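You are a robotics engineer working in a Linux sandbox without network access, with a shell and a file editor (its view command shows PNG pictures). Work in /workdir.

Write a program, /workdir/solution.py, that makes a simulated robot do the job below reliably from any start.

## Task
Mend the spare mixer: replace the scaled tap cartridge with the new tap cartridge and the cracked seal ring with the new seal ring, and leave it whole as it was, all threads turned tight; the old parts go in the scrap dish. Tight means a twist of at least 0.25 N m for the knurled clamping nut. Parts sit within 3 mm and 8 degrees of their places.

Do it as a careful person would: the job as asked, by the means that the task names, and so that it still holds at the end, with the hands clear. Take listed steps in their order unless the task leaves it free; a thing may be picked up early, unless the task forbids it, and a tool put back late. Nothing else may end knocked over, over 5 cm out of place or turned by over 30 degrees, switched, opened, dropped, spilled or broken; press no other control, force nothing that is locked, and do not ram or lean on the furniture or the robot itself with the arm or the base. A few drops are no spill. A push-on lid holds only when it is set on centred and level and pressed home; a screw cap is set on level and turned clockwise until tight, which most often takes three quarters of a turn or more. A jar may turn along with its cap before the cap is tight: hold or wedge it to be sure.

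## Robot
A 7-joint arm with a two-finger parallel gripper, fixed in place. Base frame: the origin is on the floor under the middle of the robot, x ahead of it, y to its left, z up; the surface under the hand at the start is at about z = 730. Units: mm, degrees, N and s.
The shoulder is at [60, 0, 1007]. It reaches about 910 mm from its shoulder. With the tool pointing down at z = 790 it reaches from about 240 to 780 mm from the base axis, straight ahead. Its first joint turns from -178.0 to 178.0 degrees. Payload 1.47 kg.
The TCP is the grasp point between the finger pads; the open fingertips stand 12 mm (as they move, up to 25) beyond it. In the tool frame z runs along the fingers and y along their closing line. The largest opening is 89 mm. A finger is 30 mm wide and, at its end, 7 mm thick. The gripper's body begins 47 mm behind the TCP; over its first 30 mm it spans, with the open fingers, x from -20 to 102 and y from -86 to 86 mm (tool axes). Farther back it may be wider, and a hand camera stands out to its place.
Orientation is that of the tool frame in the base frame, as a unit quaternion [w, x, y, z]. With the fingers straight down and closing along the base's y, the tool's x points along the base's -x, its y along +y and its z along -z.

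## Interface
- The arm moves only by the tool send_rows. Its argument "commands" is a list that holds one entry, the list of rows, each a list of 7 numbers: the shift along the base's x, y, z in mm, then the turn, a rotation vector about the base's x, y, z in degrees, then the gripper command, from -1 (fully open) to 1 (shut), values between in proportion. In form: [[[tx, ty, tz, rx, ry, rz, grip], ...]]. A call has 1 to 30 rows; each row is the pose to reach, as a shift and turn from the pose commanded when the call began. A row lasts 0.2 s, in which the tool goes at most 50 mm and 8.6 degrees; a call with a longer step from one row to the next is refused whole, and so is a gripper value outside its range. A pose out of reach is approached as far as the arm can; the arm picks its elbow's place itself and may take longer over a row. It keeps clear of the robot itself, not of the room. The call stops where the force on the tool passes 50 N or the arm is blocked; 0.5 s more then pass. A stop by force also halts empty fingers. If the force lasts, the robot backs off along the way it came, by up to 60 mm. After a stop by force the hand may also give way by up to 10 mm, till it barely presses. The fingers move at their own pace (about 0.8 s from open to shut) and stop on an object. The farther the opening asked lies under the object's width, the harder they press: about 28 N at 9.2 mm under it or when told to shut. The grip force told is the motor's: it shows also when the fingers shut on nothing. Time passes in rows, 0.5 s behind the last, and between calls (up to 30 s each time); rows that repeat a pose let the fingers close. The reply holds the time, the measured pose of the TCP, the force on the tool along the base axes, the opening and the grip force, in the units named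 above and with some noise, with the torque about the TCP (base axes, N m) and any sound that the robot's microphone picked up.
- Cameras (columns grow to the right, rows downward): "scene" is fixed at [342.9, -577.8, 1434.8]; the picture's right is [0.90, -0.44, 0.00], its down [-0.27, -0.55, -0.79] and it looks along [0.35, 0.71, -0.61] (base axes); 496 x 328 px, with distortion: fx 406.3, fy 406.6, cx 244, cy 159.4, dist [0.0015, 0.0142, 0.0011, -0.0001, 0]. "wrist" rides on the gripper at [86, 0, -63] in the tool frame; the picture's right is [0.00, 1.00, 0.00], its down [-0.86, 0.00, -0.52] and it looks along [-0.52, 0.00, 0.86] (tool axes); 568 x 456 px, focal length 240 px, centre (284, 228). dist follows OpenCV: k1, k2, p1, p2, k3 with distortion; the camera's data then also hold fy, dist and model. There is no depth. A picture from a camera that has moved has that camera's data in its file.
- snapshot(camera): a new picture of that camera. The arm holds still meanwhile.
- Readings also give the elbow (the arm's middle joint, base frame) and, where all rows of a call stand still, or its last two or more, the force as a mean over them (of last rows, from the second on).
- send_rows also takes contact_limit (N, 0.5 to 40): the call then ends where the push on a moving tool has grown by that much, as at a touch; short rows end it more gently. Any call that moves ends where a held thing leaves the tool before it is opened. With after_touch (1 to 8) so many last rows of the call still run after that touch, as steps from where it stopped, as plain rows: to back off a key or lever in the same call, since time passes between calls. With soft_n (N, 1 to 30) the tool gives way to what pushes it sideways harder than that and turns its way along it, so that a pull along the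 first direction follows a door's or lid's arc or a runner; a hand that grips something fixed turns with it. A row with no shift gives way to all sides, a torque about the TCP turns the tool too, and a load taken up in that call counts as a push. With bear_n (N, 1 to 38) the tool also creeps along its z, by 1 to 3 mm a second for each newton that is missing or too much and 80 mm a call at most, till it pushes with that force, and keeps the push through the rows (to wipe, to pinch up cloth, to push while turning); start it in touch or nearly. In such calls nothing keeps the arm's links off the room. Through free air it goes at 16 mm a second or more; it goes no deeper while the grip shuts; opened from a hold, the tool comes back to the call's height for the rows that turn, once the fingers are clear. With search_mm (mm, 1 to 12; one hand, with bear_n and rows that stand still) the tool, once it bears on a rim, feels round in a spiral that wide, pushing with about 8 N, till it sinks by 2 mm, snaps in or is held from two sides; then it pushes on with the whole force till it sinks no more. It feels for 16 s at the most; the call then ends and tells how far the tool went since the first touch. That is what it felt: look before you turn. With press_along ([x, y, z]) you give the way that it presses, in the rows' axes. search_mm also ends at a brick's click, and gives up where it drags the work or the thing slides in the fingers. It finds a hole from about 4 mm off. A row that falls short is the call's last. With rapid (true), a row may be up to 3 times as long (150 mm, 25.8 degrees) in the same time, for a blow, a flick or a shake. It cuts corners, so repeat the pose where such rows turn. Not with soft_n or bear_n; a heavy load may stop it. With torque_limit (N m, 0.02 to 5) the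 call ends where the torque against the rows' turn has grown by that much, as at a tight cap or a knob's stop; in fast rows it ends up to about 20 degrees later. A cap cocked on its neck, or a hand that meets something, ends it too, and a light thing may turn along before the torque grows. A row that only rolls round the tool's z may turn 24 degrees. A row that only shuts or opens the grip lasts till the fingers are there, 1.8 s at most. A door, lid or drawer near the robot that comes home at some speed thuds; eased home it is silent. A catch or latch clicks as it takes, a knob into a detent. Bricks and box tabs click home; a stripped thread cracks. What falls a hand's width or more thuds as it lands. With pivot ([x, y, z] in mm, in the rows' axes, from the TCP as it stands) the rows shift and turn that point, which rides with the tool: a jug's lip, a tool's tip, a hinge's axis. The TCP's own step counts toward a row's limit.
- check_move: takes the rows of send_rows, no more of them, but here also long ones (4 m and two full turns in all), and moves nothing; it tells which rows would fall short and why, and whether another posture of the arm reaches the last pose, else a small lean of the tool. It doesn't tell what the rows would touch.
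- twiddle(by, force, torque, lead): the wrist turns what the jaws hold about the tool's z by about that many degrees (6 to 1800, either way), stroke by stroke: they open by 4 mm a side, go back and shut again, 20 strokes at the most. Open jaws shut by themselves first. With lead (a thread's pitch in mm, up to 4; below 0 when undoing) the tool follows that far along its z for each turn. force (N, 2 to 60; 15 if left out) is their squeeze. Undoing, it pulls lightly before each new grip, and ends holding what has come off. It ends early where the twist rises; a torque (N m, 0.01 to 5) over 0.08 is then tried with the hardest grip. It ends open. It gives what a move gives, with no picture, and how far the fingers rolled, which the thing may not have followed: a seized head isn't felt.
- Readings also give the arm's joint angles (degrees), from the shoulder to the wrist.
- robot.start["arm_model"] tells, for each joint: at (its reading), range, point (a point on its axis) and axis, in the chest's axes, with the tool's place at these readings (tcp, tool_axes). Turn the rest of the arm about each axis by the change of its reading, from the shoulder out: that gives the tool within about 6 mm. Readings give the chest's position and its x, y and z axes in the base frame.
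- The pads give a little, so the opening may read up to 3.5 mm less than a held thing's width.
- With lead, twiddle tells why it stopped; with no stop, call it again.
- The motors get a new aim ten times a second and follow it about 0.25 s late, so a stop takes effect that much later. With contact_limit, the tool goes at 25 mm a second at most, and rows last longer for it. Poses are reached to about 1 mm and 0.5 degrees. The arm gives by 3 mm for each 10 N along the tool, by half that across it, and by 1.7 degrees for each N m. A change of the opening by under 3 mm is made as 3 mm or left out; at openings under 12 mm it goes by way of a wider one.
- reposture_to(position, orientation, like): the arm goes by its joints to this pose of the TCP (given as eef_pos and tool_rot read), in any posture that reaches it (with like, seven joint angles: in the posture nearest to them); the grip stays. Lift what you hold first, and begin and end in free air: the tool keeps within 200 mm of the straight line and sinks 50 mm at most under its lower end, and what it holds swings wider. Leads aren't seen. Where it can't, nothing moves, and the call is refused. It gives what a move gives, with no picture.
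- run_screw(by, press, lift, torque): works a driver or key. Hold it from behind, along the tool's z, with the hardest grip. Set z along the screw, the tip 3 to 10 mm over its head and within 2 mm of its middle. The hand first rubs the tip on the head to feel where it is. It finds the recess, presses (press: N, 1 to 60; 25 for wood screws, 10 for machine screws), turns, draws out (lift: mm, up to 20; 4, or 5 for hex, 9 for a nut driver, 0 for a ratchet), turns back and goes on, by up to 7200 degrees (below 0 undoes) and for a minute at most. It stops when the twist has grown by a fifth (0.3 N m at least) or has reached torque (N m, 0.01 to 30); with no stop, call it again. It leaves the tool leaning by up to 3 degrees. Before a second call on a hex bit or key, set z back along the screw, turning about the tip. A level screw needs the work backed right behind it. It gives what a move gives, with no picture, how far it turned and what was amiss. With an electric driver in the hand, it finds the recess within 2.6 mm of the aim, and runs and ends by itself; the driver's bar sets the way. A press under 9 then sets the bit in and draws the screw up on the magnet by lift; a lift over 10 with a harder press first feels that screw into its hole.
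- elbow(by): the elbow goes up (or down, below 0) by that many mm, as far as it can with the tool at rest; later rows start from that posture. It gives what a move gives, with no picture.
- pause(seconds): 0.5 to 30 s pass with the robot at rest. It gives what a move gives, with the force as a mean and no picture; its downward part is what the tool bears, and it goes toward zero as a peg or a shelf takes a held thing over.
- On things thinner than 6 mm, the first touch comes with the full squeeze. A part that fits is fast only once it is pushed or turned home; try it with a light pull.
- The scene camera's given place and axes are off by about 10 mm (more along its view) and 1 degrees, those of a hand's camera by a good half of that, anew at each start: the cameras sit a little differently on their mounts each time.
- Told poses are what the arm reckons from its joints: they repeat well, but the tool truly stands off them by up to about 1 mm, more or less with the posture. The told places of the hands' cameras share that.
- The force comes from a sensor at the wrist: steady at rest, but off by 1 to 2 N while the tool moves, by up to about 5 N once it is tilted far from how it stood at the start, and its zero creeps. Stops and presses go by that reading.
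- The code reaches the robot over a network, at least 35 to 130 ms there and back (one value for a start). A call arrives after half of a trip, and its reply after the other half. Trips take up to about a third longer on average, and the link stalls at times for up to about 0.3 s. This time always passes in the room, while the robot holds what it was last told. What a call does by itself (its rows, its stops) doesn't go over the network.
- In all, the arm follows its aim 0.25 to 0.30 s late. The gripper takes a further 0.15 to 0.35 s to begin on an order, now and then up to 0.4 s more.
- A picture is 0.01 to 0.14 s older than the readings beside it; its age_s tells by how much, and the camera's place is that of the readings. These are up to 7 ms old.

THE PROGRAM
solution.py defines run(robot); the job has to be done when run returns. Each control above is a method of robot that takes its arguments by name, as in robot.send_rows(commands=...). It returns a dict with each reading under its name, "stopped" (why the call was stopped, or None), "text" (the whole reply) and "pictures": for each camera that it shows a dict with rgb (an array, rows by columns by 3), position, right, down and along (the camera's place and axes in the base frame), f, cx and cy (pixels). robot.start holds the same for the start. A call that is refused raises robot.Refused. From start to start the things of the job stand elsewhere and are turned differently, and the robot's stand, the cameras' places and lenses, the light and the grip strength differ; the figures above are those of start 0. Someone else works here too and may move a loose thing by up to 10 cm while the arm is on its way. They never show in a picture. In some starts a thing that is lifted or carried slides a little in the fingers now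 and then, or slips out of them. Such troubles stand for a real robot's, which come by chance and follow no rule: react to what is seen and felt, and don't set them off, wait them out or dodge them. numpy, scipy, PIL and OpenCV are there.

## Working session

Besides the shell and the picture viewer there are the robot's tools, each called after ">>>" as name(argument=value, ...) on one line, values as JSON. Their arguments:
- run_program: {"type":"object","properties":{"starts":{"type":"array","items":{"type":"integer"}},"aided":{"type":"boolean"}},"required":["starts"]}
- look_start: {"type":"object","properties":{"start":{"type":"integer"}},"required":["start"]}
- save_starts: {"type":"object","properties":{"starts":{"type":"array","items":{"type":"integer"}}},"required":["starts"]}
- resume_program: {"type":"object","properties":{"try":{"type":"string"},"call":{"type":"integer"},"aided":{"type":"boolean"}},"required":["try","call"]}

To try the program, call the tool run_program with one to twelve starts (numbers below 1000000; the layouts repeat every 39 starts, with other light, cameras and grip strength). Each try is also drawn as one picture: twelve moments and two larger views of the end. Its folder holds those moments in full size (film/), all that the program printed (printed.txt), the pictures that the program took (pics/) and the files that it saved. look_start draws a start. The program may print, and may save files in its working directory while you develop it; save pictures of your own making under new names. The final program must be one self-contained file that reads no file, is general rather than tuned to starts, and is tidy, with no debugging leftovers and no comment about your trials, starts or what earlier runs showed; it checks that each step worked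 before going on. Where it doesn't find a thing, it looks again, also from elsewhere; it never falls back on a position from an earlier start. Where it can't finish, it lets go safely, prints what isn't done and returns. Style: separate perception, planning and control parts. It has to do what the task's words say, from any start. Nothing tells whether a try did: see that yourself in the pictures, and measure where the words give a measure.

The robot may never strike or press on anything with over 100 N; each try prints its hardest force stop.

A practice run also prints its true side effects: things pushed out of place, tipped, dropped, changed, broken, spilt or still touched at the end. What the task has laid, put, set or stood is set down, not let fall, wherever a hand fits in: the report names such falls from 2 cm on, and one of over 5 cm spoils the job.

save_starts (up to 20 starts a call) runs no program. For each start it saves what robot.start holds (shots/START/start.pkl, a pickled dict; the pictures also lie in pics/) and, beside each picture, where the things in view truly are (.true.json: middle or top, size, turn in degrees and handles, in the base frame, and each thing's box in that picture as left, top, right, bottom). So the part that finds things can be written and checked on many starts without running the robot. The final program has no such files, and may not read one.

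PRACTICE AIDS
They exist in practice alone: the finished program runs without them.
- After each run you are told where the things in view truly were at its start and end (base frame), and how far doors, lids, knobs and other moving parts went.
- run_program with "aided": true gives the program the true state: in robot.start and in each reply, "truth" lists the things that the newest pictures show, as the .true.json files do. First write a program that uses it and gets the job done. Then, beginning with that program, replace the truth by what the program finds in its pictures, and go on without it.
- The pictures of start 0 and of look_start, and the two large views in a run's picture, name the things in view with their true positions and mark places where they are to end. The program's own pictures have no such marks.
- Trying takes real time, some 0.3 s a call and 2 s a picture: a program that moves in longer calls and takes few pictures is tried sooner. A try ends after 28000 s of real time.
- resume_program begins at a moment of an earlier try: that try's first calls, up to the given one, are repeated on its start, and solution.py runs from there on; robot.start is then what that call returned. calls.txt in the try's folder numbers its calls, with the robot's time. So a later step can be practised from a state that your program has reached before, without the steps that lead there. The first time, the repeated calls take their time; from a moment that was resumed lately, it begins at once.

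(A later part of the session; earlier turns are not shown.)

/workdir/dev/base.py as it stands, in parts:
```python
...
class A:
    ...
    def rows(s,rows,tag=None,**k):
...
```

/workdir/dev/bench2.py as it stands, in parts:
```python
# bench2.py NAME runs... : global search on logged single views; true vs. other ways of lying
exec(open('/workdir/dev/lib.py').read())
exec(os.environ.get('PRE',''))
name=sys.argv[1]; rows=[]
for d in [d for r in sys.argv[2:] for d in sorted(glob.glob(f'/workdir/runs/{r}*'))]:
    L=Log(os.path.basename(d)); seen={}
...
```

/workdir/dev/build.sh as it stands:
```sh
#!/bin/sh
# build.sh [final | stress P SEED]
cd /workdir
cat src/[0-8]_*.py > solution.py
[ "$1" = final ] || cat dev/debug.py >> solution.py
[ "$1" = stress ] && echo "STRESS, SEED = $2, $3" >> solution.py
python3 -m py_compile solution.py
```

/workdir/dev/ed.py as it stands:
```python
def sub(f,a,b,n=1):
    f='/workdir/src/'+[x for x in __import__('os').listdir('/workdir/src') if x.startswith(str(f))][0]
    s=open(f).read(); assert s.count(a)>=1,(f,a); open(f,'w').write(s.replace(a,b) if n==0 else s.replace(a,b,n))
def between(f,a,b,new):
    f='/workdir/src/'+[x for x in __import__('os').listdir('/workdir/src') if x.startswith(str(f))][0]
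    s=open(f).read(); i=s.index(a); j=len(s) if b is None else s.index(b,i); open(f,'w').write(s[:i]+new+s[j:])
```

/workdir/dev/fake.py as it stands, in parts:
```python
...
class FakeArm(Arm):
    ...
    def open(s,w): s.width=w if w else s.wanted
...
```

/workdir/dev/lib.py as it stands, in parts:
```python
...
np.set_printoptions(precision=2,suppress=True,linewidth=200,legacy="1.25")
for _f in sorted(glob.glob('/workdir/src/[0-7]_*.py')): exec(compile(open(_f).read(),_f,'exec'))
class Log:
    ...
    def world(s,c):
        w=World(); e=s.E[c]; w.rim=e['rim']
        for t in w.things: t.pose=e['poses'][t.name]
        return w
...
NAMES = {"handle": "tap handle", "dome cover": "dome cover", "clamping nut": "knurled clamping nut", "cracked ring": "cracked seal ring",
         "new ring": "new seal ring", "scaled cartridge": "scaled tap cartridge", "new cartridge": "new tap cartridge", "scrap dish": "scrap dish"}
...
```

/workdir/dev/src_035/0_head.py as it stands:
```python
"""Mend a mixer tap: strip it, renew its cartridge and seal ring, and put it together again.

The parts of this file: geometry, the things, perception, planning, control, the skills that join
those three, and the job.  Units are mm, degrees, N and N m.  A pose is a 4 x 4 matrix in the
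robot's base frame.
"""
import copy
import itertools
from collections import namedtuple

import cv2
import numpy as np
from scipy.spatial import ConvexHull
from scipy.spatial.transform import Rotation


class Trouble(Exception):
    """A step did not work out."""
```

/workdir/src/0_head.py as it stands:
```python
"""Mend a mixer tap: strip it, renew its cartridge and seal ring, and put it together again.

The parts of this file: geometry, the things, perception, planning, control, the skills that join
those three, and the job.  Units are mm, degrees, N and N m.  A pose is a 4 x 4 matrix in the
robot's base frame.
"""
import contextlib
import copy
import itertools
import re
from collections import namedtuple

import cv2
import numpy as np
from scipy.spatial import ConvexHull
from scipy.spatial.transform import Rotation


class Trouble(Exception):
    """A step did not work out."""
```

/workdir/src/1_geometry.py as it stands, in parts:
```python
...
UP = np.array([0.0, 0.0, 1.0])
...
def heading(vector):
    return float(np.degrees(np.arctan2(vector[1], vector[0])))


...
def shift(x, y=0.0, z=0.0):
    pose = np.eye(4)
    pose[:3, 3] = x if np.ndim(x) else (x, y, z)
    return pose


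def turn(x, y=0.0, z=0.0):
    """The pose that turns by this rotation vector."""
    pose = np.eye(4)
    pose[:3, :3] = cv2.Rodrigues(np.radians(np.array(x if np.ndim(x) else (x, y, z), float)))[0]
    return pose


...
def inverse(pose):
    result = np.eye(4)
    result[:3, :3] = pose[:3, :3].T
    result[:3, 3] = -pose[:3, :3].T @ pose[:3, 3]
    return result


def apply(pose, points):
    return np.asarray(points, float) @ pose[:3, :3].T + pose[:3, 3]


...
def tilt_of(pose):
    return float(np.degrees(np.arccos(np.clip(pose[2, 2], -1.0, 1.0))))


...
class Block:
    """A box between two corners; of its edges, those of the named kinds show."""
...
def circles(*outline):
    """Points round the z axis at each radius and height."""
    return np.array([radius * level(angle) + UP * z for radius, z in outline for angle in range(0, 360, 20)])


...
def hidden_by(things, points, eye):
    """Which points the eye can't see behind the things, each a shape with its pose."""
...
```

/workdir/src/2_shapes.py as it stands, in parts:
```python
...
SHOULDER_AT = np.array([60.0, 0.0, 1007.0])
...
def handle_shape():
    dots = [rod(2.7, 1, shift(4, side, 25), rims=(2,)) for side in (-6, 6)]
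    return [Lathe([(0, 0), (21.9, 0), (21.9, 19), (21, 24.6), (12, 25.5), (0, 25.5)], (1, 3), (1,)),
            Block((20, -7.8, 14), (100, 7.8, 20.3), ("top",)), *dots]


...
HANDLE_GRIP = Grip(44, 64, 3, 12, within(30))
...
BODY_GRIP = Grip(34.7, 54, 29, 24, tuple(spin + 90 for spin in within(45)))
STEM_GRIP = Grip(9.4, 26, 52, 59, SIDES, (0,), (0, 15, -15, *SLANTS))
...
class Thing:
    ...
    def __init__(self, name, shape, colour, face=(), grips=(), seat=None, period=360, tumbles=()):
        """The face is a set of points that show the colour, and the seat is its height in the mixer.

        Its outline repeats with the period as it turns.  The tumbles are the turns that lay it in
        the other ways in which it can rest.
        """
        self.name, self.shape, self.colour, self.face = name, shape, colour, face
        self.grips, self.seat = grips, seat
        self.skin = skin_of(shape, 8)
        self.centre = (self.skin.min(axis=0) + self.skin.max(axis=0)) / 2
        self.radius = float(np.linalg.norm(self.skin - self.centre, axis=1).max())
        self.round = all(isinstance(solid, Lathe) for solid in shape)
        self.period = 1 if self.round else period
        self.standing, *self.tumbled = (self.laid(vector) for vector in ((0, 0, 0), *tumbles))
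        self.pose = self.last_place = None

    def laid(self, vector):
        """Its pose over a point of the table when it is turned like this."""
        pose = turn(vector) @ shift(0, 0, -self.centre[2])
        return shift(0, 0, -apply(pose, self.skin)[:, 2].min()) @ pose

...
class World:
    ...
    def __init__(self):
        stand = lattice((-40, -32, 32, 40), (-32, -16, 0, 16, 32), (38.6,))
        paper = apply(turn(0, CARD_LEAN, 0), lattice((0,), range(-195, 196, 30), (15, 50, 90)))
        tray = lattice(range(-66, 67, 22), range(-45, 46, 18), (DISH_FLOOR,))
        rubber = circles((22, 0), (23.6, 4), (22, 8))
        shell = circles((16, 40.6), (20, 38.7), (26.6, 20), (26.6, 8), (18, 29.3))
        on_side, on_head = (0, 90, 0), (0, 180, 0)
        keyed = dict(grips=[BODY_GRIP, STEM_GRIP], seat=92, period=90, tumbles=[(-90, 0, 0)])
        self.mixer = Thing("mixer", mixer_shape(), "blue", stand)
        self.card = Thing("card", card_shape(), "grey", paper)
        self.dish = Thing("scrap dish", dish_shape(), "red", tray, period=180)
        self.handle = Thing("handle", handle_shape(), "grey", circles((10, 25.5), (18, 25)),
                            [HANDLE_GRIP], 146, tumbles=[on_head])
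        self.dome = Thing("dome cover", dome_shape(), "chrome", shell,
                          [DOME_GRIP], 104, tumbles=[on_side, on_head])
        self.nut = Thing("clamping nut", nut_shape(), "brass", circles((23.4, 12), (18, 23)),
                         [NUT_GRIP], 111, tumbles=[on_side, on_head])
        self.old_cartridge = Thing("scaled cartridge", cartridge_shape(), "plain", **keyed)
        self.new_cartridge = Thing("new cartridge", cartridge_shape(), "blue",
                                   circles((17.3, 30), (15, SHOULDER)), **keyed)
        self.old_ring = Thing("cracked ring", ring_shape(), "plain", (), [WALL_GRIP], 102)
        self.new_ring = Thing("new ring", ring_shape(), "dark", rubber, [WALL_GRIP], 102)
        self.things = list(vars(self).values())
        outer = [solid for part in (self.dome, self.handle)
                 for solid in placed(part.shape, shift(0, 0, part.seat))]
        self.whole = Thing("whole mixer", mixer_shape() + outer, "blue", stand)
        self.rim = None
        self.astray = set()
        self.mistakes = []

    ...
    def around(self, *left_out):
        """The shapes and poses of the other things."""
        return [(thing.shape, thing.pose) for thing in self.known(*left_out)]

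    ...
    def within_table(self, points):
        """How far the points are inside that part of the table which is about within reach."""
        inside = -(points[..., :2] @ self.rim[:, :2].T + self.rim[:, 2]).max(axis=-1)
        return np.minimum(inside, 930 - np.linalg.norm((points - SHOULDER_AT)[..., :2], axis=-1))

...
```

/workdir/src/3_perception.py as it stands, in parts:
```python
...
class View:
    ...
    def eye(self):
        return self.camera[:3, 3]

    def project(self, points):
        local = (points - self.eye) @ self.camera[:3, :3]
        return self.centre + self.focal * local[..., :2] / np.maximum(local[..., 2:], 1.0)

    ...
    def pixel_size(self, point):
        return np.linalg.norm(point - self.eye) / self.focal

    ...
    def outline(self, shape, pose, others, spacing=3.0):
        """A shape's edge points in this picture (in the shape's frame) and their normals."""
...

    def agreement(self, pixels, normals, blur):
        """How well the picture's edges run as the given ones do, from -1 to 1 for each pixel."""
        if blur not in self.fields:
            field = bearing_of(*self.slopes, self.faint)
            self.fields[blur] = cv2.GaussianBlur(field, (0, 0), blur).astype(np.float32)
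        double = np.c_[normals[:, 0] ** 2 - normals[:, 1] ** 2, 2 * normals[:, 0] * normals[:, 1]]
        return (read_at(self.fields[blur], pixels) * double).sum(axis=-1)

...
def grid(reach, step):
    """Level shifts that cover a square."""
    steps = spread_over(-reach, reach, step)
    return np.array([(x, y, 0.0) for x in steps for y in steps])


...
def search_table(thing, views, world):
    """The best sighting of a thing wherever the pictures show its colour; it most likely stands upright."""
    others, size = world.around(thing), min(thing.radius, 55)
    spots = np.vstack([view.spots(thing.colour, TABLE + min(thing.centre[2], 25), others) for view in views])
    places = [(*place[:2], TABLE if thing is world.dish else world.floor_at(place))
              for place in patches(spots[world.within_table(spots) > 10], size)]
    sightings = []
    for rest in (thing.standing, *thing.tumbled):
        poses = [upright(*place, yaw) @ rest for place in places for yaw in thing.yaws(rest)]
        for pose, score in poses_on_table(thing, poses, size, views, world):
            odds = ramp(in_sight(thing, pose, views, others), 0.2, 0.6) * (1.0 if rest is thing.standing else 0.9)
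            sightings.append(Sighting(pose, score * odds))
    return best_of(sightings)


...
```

View /workdir/tmp/m.png

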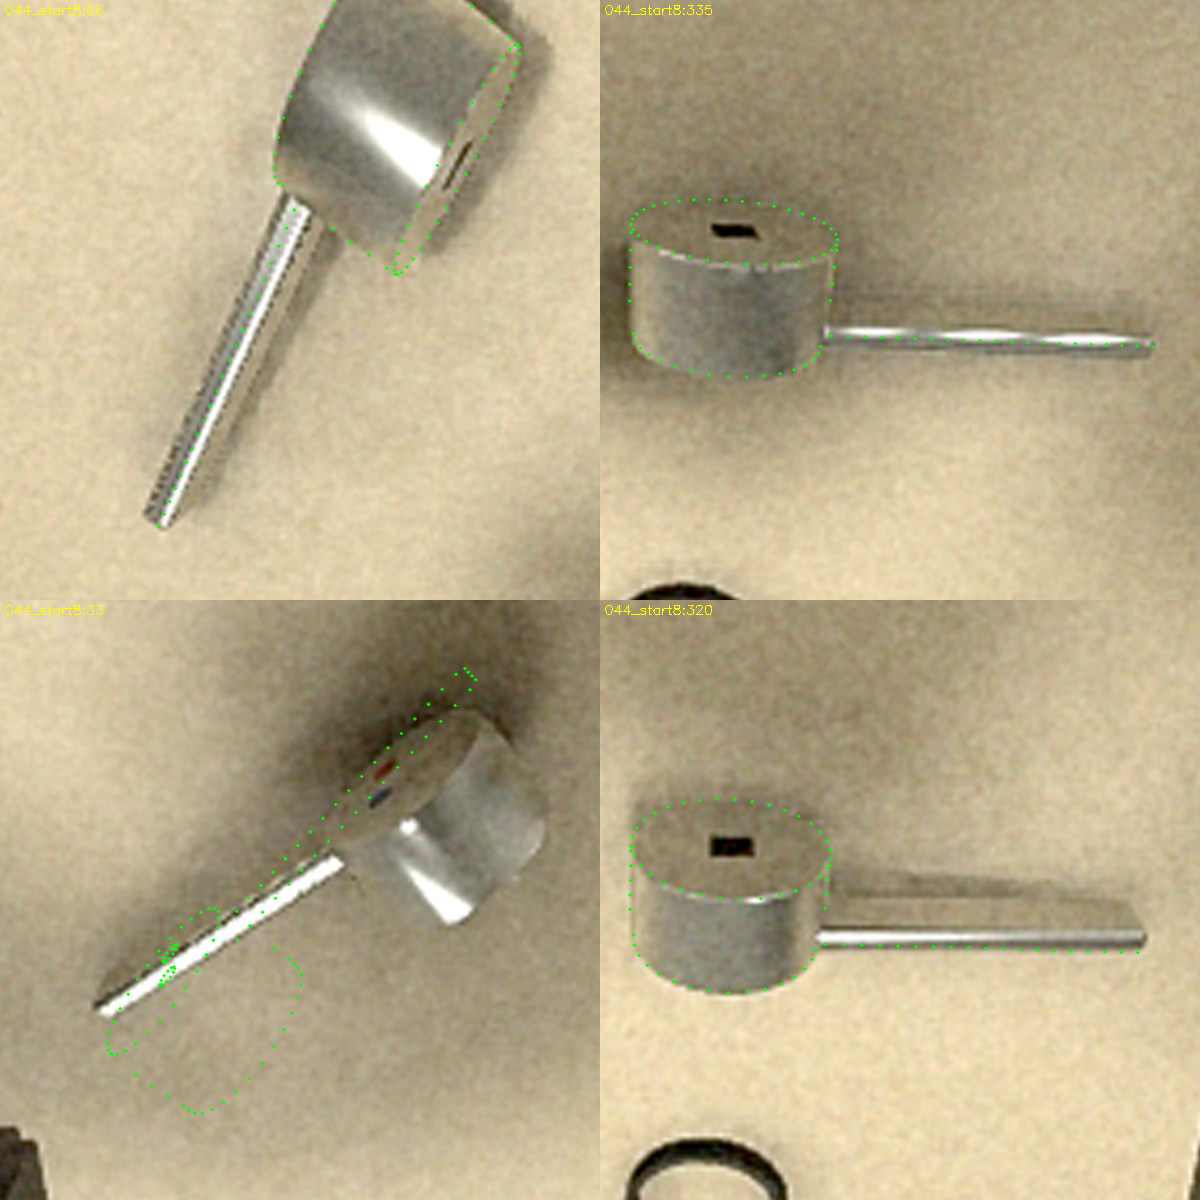

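```bash
cd /workdir && cp -r src /tmp/src_044 && cat > dev/bench3.py <<'E'
# bench3.py NAME runs... : global search on logged single views: true score, found?, best false score
exec(open('/workdir/dev/lib.py').read().replace('/workdir/src/',__import__('os').environ.get('SRC','/workdir/src')+'/'))
exec(os.environ.get('PRE',''))
name=sys.argv[1]; rows=[]; rng=np.random.default_rng(0); cand=[]
for d in [d for r in sys.argv[2:] for d in sorted(glob.glob(f'/workdir/runs/{r}*'))]:
    L=Log(os.path.basename(d)); seen=set()
    for c in list(L.E)[5:]:
        e=L.E[c]; tr=e['truth'].get(NAMES[name])
        if not tr or tr['centre'][2]>775 or e['load'] or 5<tr['tilt']%90<85: continue
        C=np.array(tr['centre'],float); cam=e['tool']@L.final; loc=apply(inverse(cam),C)
        if np.linalg.norm(loc)>330 or (np.abs(loc[:2])>loc[2]*np.array((0.9,0.6))).any(): continue
        key=(round(tr['tilt']/90),round(heading(cam[:3,3]-C)/40),round(C[0]/30))
        if key not in seen: seen.add(key); cand.append((L,c,C,round(tr['tilt']/90)*90))
N=int(os.environ.get('N',12)); t0=time.time()
for k in (0,90,180):
    cs=[x for x in cand if x[3]==k]; rows=[]
    for i in rng.permutation(len(cs)):
        L,c,C,_=cs[i]; w=L.world(c); v=L.view(c,w); t=[x for x in w.things if x.name==name][0]; t.pose=None
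        if len(rows)>=N: break
        if hidden_by([*v.hand,*w.around(t)],C+grid(10,10)+5*UP,v.eye).mean()>0.3: continue
        p,s=search_table(t,[v],w); ok=p is not None and np.linalg.norm(apply(p,t.centre)-C)<5 and abs(tilt_of(p)-k)<20
        old=w.has_room; w.has_room=lambda th,po: old(th,po) and np.linalg.norm(apply(po,t.centre)-C)>t.radius+15
        q,f=search_table(t,[v],w); rows.append((s if ok else -s,f,v.name,None if q is None else (apply(q,t.centre)[:2].round().tolist(),round(tilt_of(q)))))
    if rows:
        print(name,k,'true',np.sort([r[0] for r in rows]),'\n   false',np.sort([r[1] for r in rows]).clip(0))
        print('   ',[(r[2][2:],round(r[0],2)) for r in sorted(rows)[:2]],[(r[2][2:],round(r[1],2),r[3]) for r in sorted(rows,key=lambda r:-r[1])[:2]],'%.0fs'%(time.time()-t0),flush=True)
E
cat > /tmp/e8.py <<'E'
exec(open('/workdir/dev/ed.py').read())
sub(2,'''            Block((20, -7.8, 14), (100, 7.8, 20.3), ("top",)), *dots]''','''            Block((20, -7.8, 14), (100, 7.8, 20.3), ("top", "foot")),
            Block((-4.7, -4.7, 0), (4.7, 4.7, 5), ("foot",)), *dots]''')
sub(2,'''(self.laid(vector) for vector in ((0, 0, 0), *tumbles))''','''(self.laid(turned) for turned in (np.eye(4), *tumbles))''')
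sub(2,'''    def laid(self, vector):''','''    def laid(self, turned):''')
sub(2,'''        pose = turn(vector) @ shift(0, 0, -self.centre[2])''','''        pose = turned @ shift(0, 0, -self.centre[2])''')
sub(2,'''        on_side, on_head = (0, 90, 0), (0, 180, 0)
        keyed = dict(grips=[BODY_GRIP, STEM_GRIP], seat=92, period=90, tumbles=[(-90, 0, 0)])''','''        hub = circles((10, 25.5), (18, 25), (21.9, 6), (21.9, 14), (15, 0))
        on_side, on_head, on_rib = turn(0, 90, 0), turn(180, 0, 0), turn(-90, 0, 0) @ turn(0, 0, 150)
        on_lever = [turn(0, 8, 0) @ turn(side, 0, 0) for side in (90, -90)]
        keyed = dict(grips=[BODY_GRIP, STEM_GRIP], seat=92, period=90, tumbles=[on_rib])''')
sub(2,'''handle_shape(), "grey", circles((10, 25.5), (18, 25)),
                            [HANDLE_GRIP], 146, tumbles=[on_head])''','''handle_shape(), "chrome", hub,
                            [HANDLE_GRIP], 146, tumbles=[*on_lever, on_head])''')
sub(3,'''    def agreement(self, pixels''','''    def without(self, things):
        """This view without the edges that the things, each a shape with its pose, account for."""
        kept = np.ones(self.light.shape, np.uint8)
        for shape, pose in things:
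            points = apply(pose, self.outline(shape, pose, things)[0])
            for pixel in self.project(points).round().astype(int).tolist():
                cv2.circle(kept, pixel, int(2.5 + 1 / self.pixel_size(pose[:3, 3])), 0, -1)
        view = copy.copy(self)
        view.slopes, view.fields = [slope * kept[..., None] for slope in self.slopes], {}
        return view

    def agreement(self, pixels''')
sub(3,'''    others, size = world.around(thing), min(thing.radius, 55)
''','''    others, size = world.around(thing), min(thing.radius, 55)
    views = [view.without(others) for view in views]
''')
sub(2,'''        return np.minimum(inside, 930 - np.linalg.norm((points - SHOULDER_AT)[..., :2], axis=-1))''','''        reach = np.linalg.norm((points - SHOULDER_AT)[..., :2], axis=-1)
        return np.minimum(inside, np.minimum(930 - reach, 2 * (reach - 190)))''')
E
python3 /tmp/e8.py
(SRC=/tmp/src_044 python3 dev/bench3.py "scaled cartridge" 044 041 > /tmp/a.txt 2>&1 & python3 dev/bench3.py "scaled cartridge" 044 041 > /tmp/b.txt 2>&1; wait; cat /tmp/a.txt /tmp/b.txt)
```

```text
scaled cartridge 0 true [-0.3  -0.13 -0.01  0.21  0.23  0.25  0.28  0.3   0.3   0.3   0.36  0.41] 
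   false [0.   0.   0.01 0.07 0.07 0.12 0.13 0.13 0.15 0.18 0.21 0.3 ]
    [('4_start1:211', -0.3), ('1_start70:119', -0.13)] [('4_start1:211', 0.3, ([154.0, -135.0], 90)), ('1_start69:301', 0.21, ([639.0, -189.0], 90))] 114s
scaled cartridge 90 true [-0.31 -0.28 -0.22  0.22] 
   false [0.17 0.22 0.28 0.31]
    [('4_start0:215', -0.31), ('4_start0:253', -0.28)] [('4_start0:215', 0.31, ([709.0, -188.0], 0)), ('4_start0:253', 0.28, ([480.0, 28.0], 0))] 151s
scaled cartridge 0 true [-0.17 -0.09  0.18  0.21  0.21  0.23  0.25  0.25  0.28  0.28  0.3   0.41] 
   false [0.02 0.03 0.07 0.08 0.09 0.13 0.14 0.15 0.15 0.15 0.18 0.25]
    [('1_start67:119', -0.17), ('1_start70:119', -0.09)] [('4_start1:211', 0.25, ([172.0, -166.0], 90)), ('1_start69:301', 0.18, ([674.0, -98.0], 90))] 109s
scaled cartridge 90 true [-0.23 -0.22  0.22  0.26] 
   false [0.06 0.13 0.22 0.23]
    [('4_start0:253', -0.23), ('4_start0:223', -0.22)] [('4_start0:253', 0.23, ([701.0, -101.0], 90)), ('4_start0:223', 0.22, ([224.0, -112.0], 90))] 144s
```

```bash
cd /workdir && ls && wc -l src/* dev/* && cat dev/build.sh && cat src/0_head.py src/1_geometry.py
```

```text
__pycache__
dev
pics
runs
shots
solution.py
src
start0
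tmp
     20 src/0_head.py
    238 src/1_geometry.py
    332 src/2_shapes.py
    462 src/3_perception.py
    403 src/4_planning.py
    112 src/5_control.py
    417 src/6_skills.py
    310 src/7_job.py
     79 dev/base.py
     34 dev/bench.py
     27 dev/bench2.py
     26 dev/bench3.py
      7 dev/build.sh
    107 dev/debug.py
     22 dev/e1.py
     11 dev/e10.py
     11 dev/e11.py
     16 dev/e12.py
     19 dev/e13.py
     13 dev/e14.py
     22 dev/e15.py
     14 dev/e16.py
     22 dev/e17.py
     21 dev/e18.py
     20 dev/e19.py
     18 dev/e2.py
     13 dev/e20.py
     20 dev/e21.py
     15 dev/e22.py
     23 dev/e23.py
     21 dev/e24.py
     25 dev/e3.py
     11 dev/e4.py
     23 dev/e5.py
     21 dev/e6.py
     14 dev/e7.py
     34 dev/e8.py
      6 dev/e9.py
      6 dev/ed.py
     24 dev/exp.py
     30 dev/fake.py
     13 dev/lay.py
    279 dev/layouts.pkl
     68 dev/lib.py
     13 dev/meas.py
     14 dev/mklay.py
     17 dev/mt.py
     70 dev/oldlib.py
     22 dev/plan.py
     19 dev/plan2.py
     17 dev/plan3.py
     18 dev/rings.py
     11 dev/show.py
      0 dev/src_035
      3 dev/sum.sh
     15 dev/t1.py
     11 dev/t10.py
     29 dev/t11.py
      8 dev/t12.py
     33 dev/t13.py
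     11 dev/t14.py
      7 dev/t15.py
     10 dev/t16.py
      9 dev/t17.py
     12 dev/t18.py
      3 dev/t19.py
     17 dev/t2.py
     20 dev/t3.py
     20 dev/t4.py
     22 dev/t5.py
     19 dev/t6.py
     16 dev/t7.py
      7 dev/t8.py
      8 dev/t9.py
      9 dev/x1.py
   3919 totalwc: dev/src_035: Is a directory
```

```bash
cd /workdir && cat src/2_shapes.py
```

```text
# =====================================================================================
# The things: a part's frame lies in the middle of its underside, x towards the spout
# =====================================================================================

TABLE = 730.0
DISH_FLOOR = 4.0
NECK_TOP = 118.0
SHOULDER = 38.0
THREAD_PITCH = 1.5
CARD_LEAN = 26.8
SHOULDER_AT = np.array([60.0, 0.0, 1007.0])


def rod(radius, length, pose, **edges):
    return Lathe([(0, 0), (radius, 0), (radius, length), (0, length)], pose=pose, **edges)


def mixer_shape():
    solids = [Block((-47.5, -40, 35), (47.5, 40, 38.6), ("top",)),
              rod(26.2, 7, shift(0, 0, 39), rims=(2,)),
              rod(22, 56, shift(0, 0, 46)),
              Lathe([(0, 102), (20, 102), (20, NECK_TOP), (18, NECK_TOP), (18, 103), (0, 103)], (3,)),
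              rod(10.5, 146, shift(12, 0, 70.5) @ turn(0, 77, 0), flanks=(1,)),
              rod(13, 44, shift(167, 0, 69))]
    for side in (-1, 1):
        solids += [Block((44 * side, -40, 0), (47.5 * side, 40, 38.6), ("sides", "foot")),
                   Block((47.5 * side, -12.2, 0), (70 * side, 12.2, 1.8), ("top",))]
    return solids


def handle_shape():
    dots = [rod(2.7, 1, shift(4, side, 25), rims=(2,)) for side in (-6, 6)]
    return [Lathe([(0, 0), (21.9, 0), (21.9, 19), (21, 24.6), (12, 25.5), (0, 25.5)], (1, 3), (1,)),
            Block((20, -7.8, 14), (100, 7.8, 20.3), ("top", "foot")),
            Block((-4.7, -4.7, 0), (4.7, 4.7, 5), ("foot",)), *dots]


def dome_shape():
    return [Lathe([(25, 0), (26.6, 0), (26.6, 24), (25, 32), (21.5, 38), (15, 41), (13.5, 41),
                   (13.5, 30), (23.5, 29), (23.5, 5)], (0, 1, 6, 7), (1, 2, 3), (2, 3, 4, 5))]


def nut_shape():
    return [Lathe([(20, 0), (23.4, 0), (23.3, 23), (12.6, 23), (12.6, 20), (20, 20)], (0, 1, 2, 3, 4), (1,))]


def cartridge_shape():
    """Body, neck, square stem, and last the rib that keys it."""
    return [rod(17.3, SHOULDER, np.eye(4), rims=(1, 2), flanks=(1,)),
            rod(12, 12, shift(0, 0, SHOULDER), rims=(1, 2), flanks=(1,)),
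            Block((-4.5, -4.5, 50), (4.5, 4.5, 68), ("top", "sides")),
            Block((-2.7, -19.3, 19), (2.7, -17, SHOULDER))]


def ring_shape():
    return [Lathe([(20.4, 0), (23.6, 0), (23.6, 8), (20.4, 8)], (0, 1, 2, 3), (1,))]


def dish_shape():
    solids = [Block((-80, -60, 0), (80, 60, DISH_FLOOR), ())]
    for side in (-1, 1):
        solids += [Block((-80, 57.5 * side, 0), (80, 60 * side, 27.5), ("top",)),
                   Block((77.5 * side, -60, 0), (80 * side, 60, 27.5), ("top",))]
    return solids


def card_shape():
    """The instruction card: its frame lies in the middle of its lower edge, x towards its back."""
    lean = turn(0, CARD_LEAN, 0)
    return [Block((0, -210, 0), (0.7, 210, 297), pose=lean),
            Block((0, -201, 9), (0.7, 201, 288), pose=lean),
            Block((0.7, -205, 30), (60, 205, 290), (), lean)]


def fingertip(opening):
    """How far the fingertips stand beyond the TCP."""
    return float(np.interp(opening, (0, 20, 35, 45, 55, 70, 89), (24.2, 25.1, 24.4, 23.5, 21.9, 18.7, 12)))


def finger_shape(opening):
    half, tip = opening / 2, fingertip(opening)
    return [Block((-15, side * half, tip - near), (15, side * (half + thickness), tip - far))
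            for side in (-1, 1) for thickness, near, far in ((7, 0, 11), (14, 11, tip + 47))]


def palm_shape(opening):
    """The hand behind its fingers: body, side plate, wrist, and the knuckles at this opening."""
    knuckle, depth = 53 + 0.4 * opening, -42 - 0.33 * opening
    return [Block((-25, -54, -47), (32, 54, -85)), Block((-37, -53, -85), (38, 53, -190)),
            Block((-58, -40, -85), (-33, 40, -123)), rod(42, 100, shift(0, 0, -290)),
            *(Block((-8, side * inner, depth + low), (8, side * outer, depth - 12))
              for side in (-1, 1)
              for inner, outer, low in ((opening / 2, knuckle - 18, 28), (45, knuckle, 8)))]


def blind_shape(opening):
    """What hides the scene from the hand's camera, with some to spare round the knuckles."""
    depth = -42 - 0.33 * opening
    return finger_shape(opening) + [Block((-12, side * opening / 2, depth + 38), (12, side * 130, depth - 12))
                                    for side in (-1, 1)] + palm_shape(opening)[:1]


def camera_shape():
    return [Block((76, -16, -66), (112, 16, -103)), Block((38, -6, -90), (80, 6, -130))]


# How the fingers take a part: the opening in the hold and on the way in, the height over its
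# underside of upright fingertips and of a slanting pinch, the hand's turns about its axis, the
# slants in which it can be fitted and those in which it can be moved at all, how far beside its
# axis the hand is, and how near the fingers come to the floor.
SLANTS = (30, -30, 45, -45)
ANY_SLANT = tuple(range(-165, 181, 15))
Grip = namedtuple("Grip", "width opening tips pinch spins fitting moving aside floor",
                  defaults=((0,), ANY_SLANT, 0.0, 2.0))
ALL_ROUND = tuple(range(0, 360, 15))
SIDES = (0, 90, 180, 270)


def within(span):
    """The hand's turns that bring the closing line so near to the part's y axis."""
    return tuple(spin for spin in ALL_ROUND if abs(wrap(2 * spin)) <= 2 * span)


HANDLE_GRIP = Grip(44, 64, 3, 12, within(30))
DOME_GRIP = Grip(52.6, 72, 5.5, 16, ALL_ROUND)
NUT_GRIP = Grip(47, 64, 4.5, 12, ALL_ROUND)
BODY_GRIP = Grip(34.7, 54, 29, 24, tuple(spin + 90 for spin in within(45)))
STEM_GRIP = Grip(9.4, 26, 52, 59, SIDES, (0,), (0, 15, -15, *SLANTS))
ROUND_GRIP = Grip(47.4, 62, 1.5, 4, ALL_ROUND)
# An empty ring gives way, so it is taken by its wall.  A whole finger would wedge in its bore:
# the hand slants and dips only a corner in.
WALL_GRIP = Grip(5.6, 22, 0, 3, ALL_ROUND, (18, -18), (18, -18, *SLANTS), 20.7, 0.5)


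# How a ring can rest round a standing cartridge: its tilt, how far aside and how high its middle is,
# and how readily that is believed.  It is hooked on the shoulder or the rib, lies on the mixer's
# neck, or lies on the floor.
Perch = namedtuple("Perch", "tilt aside height odds")
HANGING = Perch(33, 4, 31.5, 1.0)
HOOKED = (HANGING, Perch(24, 3, 30, 0.9), Perch(17, 6, 38, 0.9), Perch(2, 8, 42, 0.9))
ON_NECK = (Perch(14, 2, 25, 0.9), Perch(0, 0, 30, 0.8))
ON_FLOOR = (Perch(0, 1.5, 4, 1.0),)


def perched(cartridge, direction, perch=HANGING):
    """The pose of a ring that hangs down from a cartridge in this direction."""
    return (upright(*cartridge[:3, 3], direction) @ shift(perch.aside, 0, perch.height)
            @ turn(0, perch.tilt, 0) @ shift(0, 0, -4))


def ring_height(ring, cartridge):
    """How far up a standing cartridge the top of a ring's bore is; None if the ring is not round it."""
    if ring.pose is None or cartridge.pose is None or tilt_of(cartridge.pose) > 20:
        return None
    middle = apply(inverse(cartridge.pose), ring.middle)
    return middle[2] + 20.4 * np.sin(np.radians(tilt_of(ring.pose))) if np.hypot(*middle[:2]) < 15 else None


class Thing:
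    """Something on the table, with the pose that it is believed to have (None if unknown)."""

    def __init__(self, name, shape, colour, face=(), grips=(), seat=None, period=360, tumbles=()):
        """The face is a set of points that show the colour, and the seat is its height in the mixer.

        Its outline repeats with the period as it turns.  The tumbles are the turns that lay it in
        the other ways in which it can rest.
        """
        self.name, self.shape, self.colour, self.face = name, shape, colour, face
        self.grips, self.seat = grips, seat
        self.skin = skin_of(shape, 8)
        self.centre = (self.skin.min(axis=0) + self.skin.max(axis=0)) / 2
        self.radius = float(np.linalg.norm(self.skin - self.centre, axis=1).max())
        self.round = all(isinstance(solid, Lathe) for solid in shape)
        self.period = 1 if self.round else period
        self.standing, *self.tumbled = (self.laid(turned) for turned in (np.eye(4), *tumbles))
        self.pose = self.last_place = None

    def laid(self, turned):
        """Its pose over a point of the table when it is turned like this."""
        pose = turned @ shift(0, 0, -self.centre[2])
        return shift(0, 0, -apply(pose, self.skin)[:, 2].min()) @ pose

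    def yaws(self, pose):
        """The turns about the vertical in which it looks different when it lies like this."""
        if 10 < tilt_of(pose) < 170:
            return range(-180, 180, 12)
        return range(-(self.period // 20) * 10, (self.period + 1) // 2, 10)

    @property
    def middle(self):
        return apply(self.pose, self.centre)

    @property
    def points(self):
        return apply(self.pose, self.skin)


def gaps(points, things, limit):
    """Each point's distance to the nearest of the things, up to a limit."""
    gap = np.full(len(points), float(limit))
    for thing in things:
        near = np.flatnonzero(((points - thing.middle) ** 2).sum(axis=1) < (thing.radius + limit) ** 2)
        for solid in thing.shape if len(near) else ():
            local = apply(inverse(thing.pose @ solid.pose), points[near])
            gap[near] = np.minimum(gap[near], solid.distance(local))
    return gap


class World:
    """All that is known of the table and of what is on it."""

    def __init__(self):
        stand = lattice((-40, -32, 32, 40), (-32, -16, 0, 16, 32), (38.6,))
        paper = apply(turn(0, CARD_LEAN, 0), lattice((0,), range(-195, 196, 30), (15, 50, 90)))
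        tray = lattice(range(-66, 67, 22), range(-45, 46, 18), (DISH_FLOOR,))
        rubber = circles((22, 0), (23.6, 4), (22, 8))
        shell = circles((16, 40.6), (20, 38.7), (26.6, 20), (26.6, 8), (18, 29.3))
        hub = circles((10, 25.5), (18, 25), (21.9, 6), (21.9, 14), (15, 0))
        on_side, on_head, on_rib = turn(0, 90, 0), turn(180, 0, 0), turn(-90, 0, 0) @ turn(0, 0, 150)
        on_lever = [turn(0, 8, 0) @ turn(side, 0, 0) for side in (90, -90)]
        keyed = dict(grips=[BODY_GRIP, STEM_GRIP], seat=92, period=90, tumbles=[on_rib])
        self.mixer = Thing("mixer", mixer_shape(), "blue", stand)
        self.card = Thing("card", card_shape(), "grey", paper)
        self.dish = Thing("scrap dish", dish_shape(), "red", tray, period=180)
        self.handle = Thing("handle", handle_shape(), "chrome", hub,
                            [HANDLE_GRIP], 146, tumbles=[*on_lever, on_head])
        self.dome = Thing("dome cover", dome_shape(), "chrome", shell,
                          [DOME_GRIP], 104, tumbles=[on_side, on_head])
        self.nut = Thing("clamping nut", nut_shape(), "brass", circles((23.4, 12), (18, 23)),
                         [NUT_GRIP], 111, tumbles=[on_side, on_head])
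        self.old_cartridge = Thing("scaled cartridge", cartridge_shape(), "plain", **keyed)
        self.new_cartridge = Thing("new cartridge", cartridge_shape(), "blue",
                                   circles((17.3, 30), (15, SHOULDER)), **keyed)
        self.old_ring = Thing("cracked ring", ring_shape(), "plain", (), [WALL_GRIP], 102)
        self.new_ring = Thing("new ring", ring_shape(), "dark", rubber, [WALL_GRIP], 102)
        self.things = list(vars(self).values())
        outer = [solid for part in (self.dome, self.handle)
                 for solid in placed(part.shape, shift(0, 0, part.seat))]
        self.whole = Thing("whole mixer", mixer_shape() + outer, "blue", stand)
        self.rim = None
        self.astray = set()
        self.mistakes = []

    def assembled_at(self, pose):
        self.mixer.pose = pose
        for part in (self.handle, self.dome, self.nut, self.old_ring, self.old_cartridge):
            self.note_seated(part)

    def note_seated(self, part):
        part.pose = None
        self.place(part, self.seat(part))

    def place(self, thing, pose):
        """Note where a thing is.  It has turned no more than it must have; a dish takes its contents along."""
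        if thing.pose is not None and max(tilt_of(pose), tilt_of(thing.pose)) < 45:
            turned = wrap(heading(pose[:3, 0]) - heading(thing.pose[:3, 0]))
            pose = pose @ turn(0, 0, -thing.period * round(turned / thing.period))
        if thing is self.dish and thing.pose is not None:
            for part in filter(self.in_dish, self.known(thing)):
                self.place(part, pose @ inverse(thing.pose) @ part.pose)
        thing.pose, thing.last_place = pose, apply(pose, thing.centre)
        self.astray.discard(thing)

    def doubt(self, part, pose):
        """Note that a part has to be looked for, which was last at this pose."""
        self.place(part, pose)
        self.astray.add(part)

    def partner(self, ring):
        """The cartridge that a ring goes with; None for other things."""
        return {self.old_ring: self.old_cartridge, self.new_ring: self.new_cartridge}.get(ring)

    def known(self, *left_out):
        return [thing for thing in self.things if thing.pose is not None and thing not in left_out]

    def around(self, *left_out):
        """The shapes and poses of the other things."""
        return [(thing.shape, thing.pose) for thing in self.known(*left_out)]

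    def seat(self, part):
        return self.mixer.pose @ shift(0, 0, part.seat)

    def is_seated(self, part):
        return part.pose is not None and apart(part.pose, self.seat(part)) < 4 and tilt_of(part.pose) < 8

    def off_axis(self, point):
        """The level distance from the mixer's axis."""
        return float(np.linalg.norm((point - self.mixer.pose[:3, 3])[:2]))

    def on_mixer(self, thing):
        if thing is self.mixer or thing.pose is None:
            return thing is self.mixer
        return self.off_axis(thing.pose[:3, 3]) < 40 and thing.pose[2, 3] > TABLE + 80

    def stack(self):
        """The mixer and the parts that are on it."""
        return [thing for thing in self.known() if self.on_mixer(thing)]

    def loose(self):
        return [thing for thing in self.known(self.card) if not self.on_mixer(thing)]

    def in_dish(self, thing):
        return thing.pose is not None and self.within_dish(thing.middle) > 3 and thing.middle[2] < TABLE + 60

    def within_dish(self, points):
        """How far inside the dish's walls the points are, seen from above."""
        if self.dish.pose is None:
            return np.full(np.shape(points)[:-1], -np.inf)
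        return ((77.5, 57.5) - np.abs(apply(inverse(self.dish.pose), points)[..., :2])).min(axis=-1)

    def within_table(self, points):
        """How far the points are inside that part of the table which is about within reach."""
        inside = -(points[..., :2] @ self.rim[:, :2].T + self.rim[:, 2]).max(axis=-1)
        reach = np.linalg.norm((points - SHOULDER_AT)[..., :2], axis=-1)
        return np.minimum(inside, np.minimum(930 - reach, 2 * (reach - 190)))

    def floor_at(self, point):
        return TABLE + DISH_FLOOR * float(self.within_dish(point) > 0)

    def has_room(self, thing, pose):
        """Whether a thing can lie like this: on the table, not inside another, and not ruled out."""
        middle = apply(pose, thing.centre)
        if sum(other is thing and is_near(pose, false, 12, 15) for other, false in self.mistakes) > 1:
            return False
        rings, cartridges = (self.old_ring, self.new_ring), (self.old_cartridge, self.new_cartridge)
        nested = rings if thing in cartridges else cartridges if thing in rings else ()
        others = [other for other in self.known(thing, *nested)
                  if not (thing is self.dish and self.in_dish(other))]
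        return (self.within_table(middle) > (150 if thing is self.whole else 0)
                and gaps(apply(pose, thing.skin), others, 1).min() > -5 and gaps(middle[None], others, 1)[0] > -3)
```

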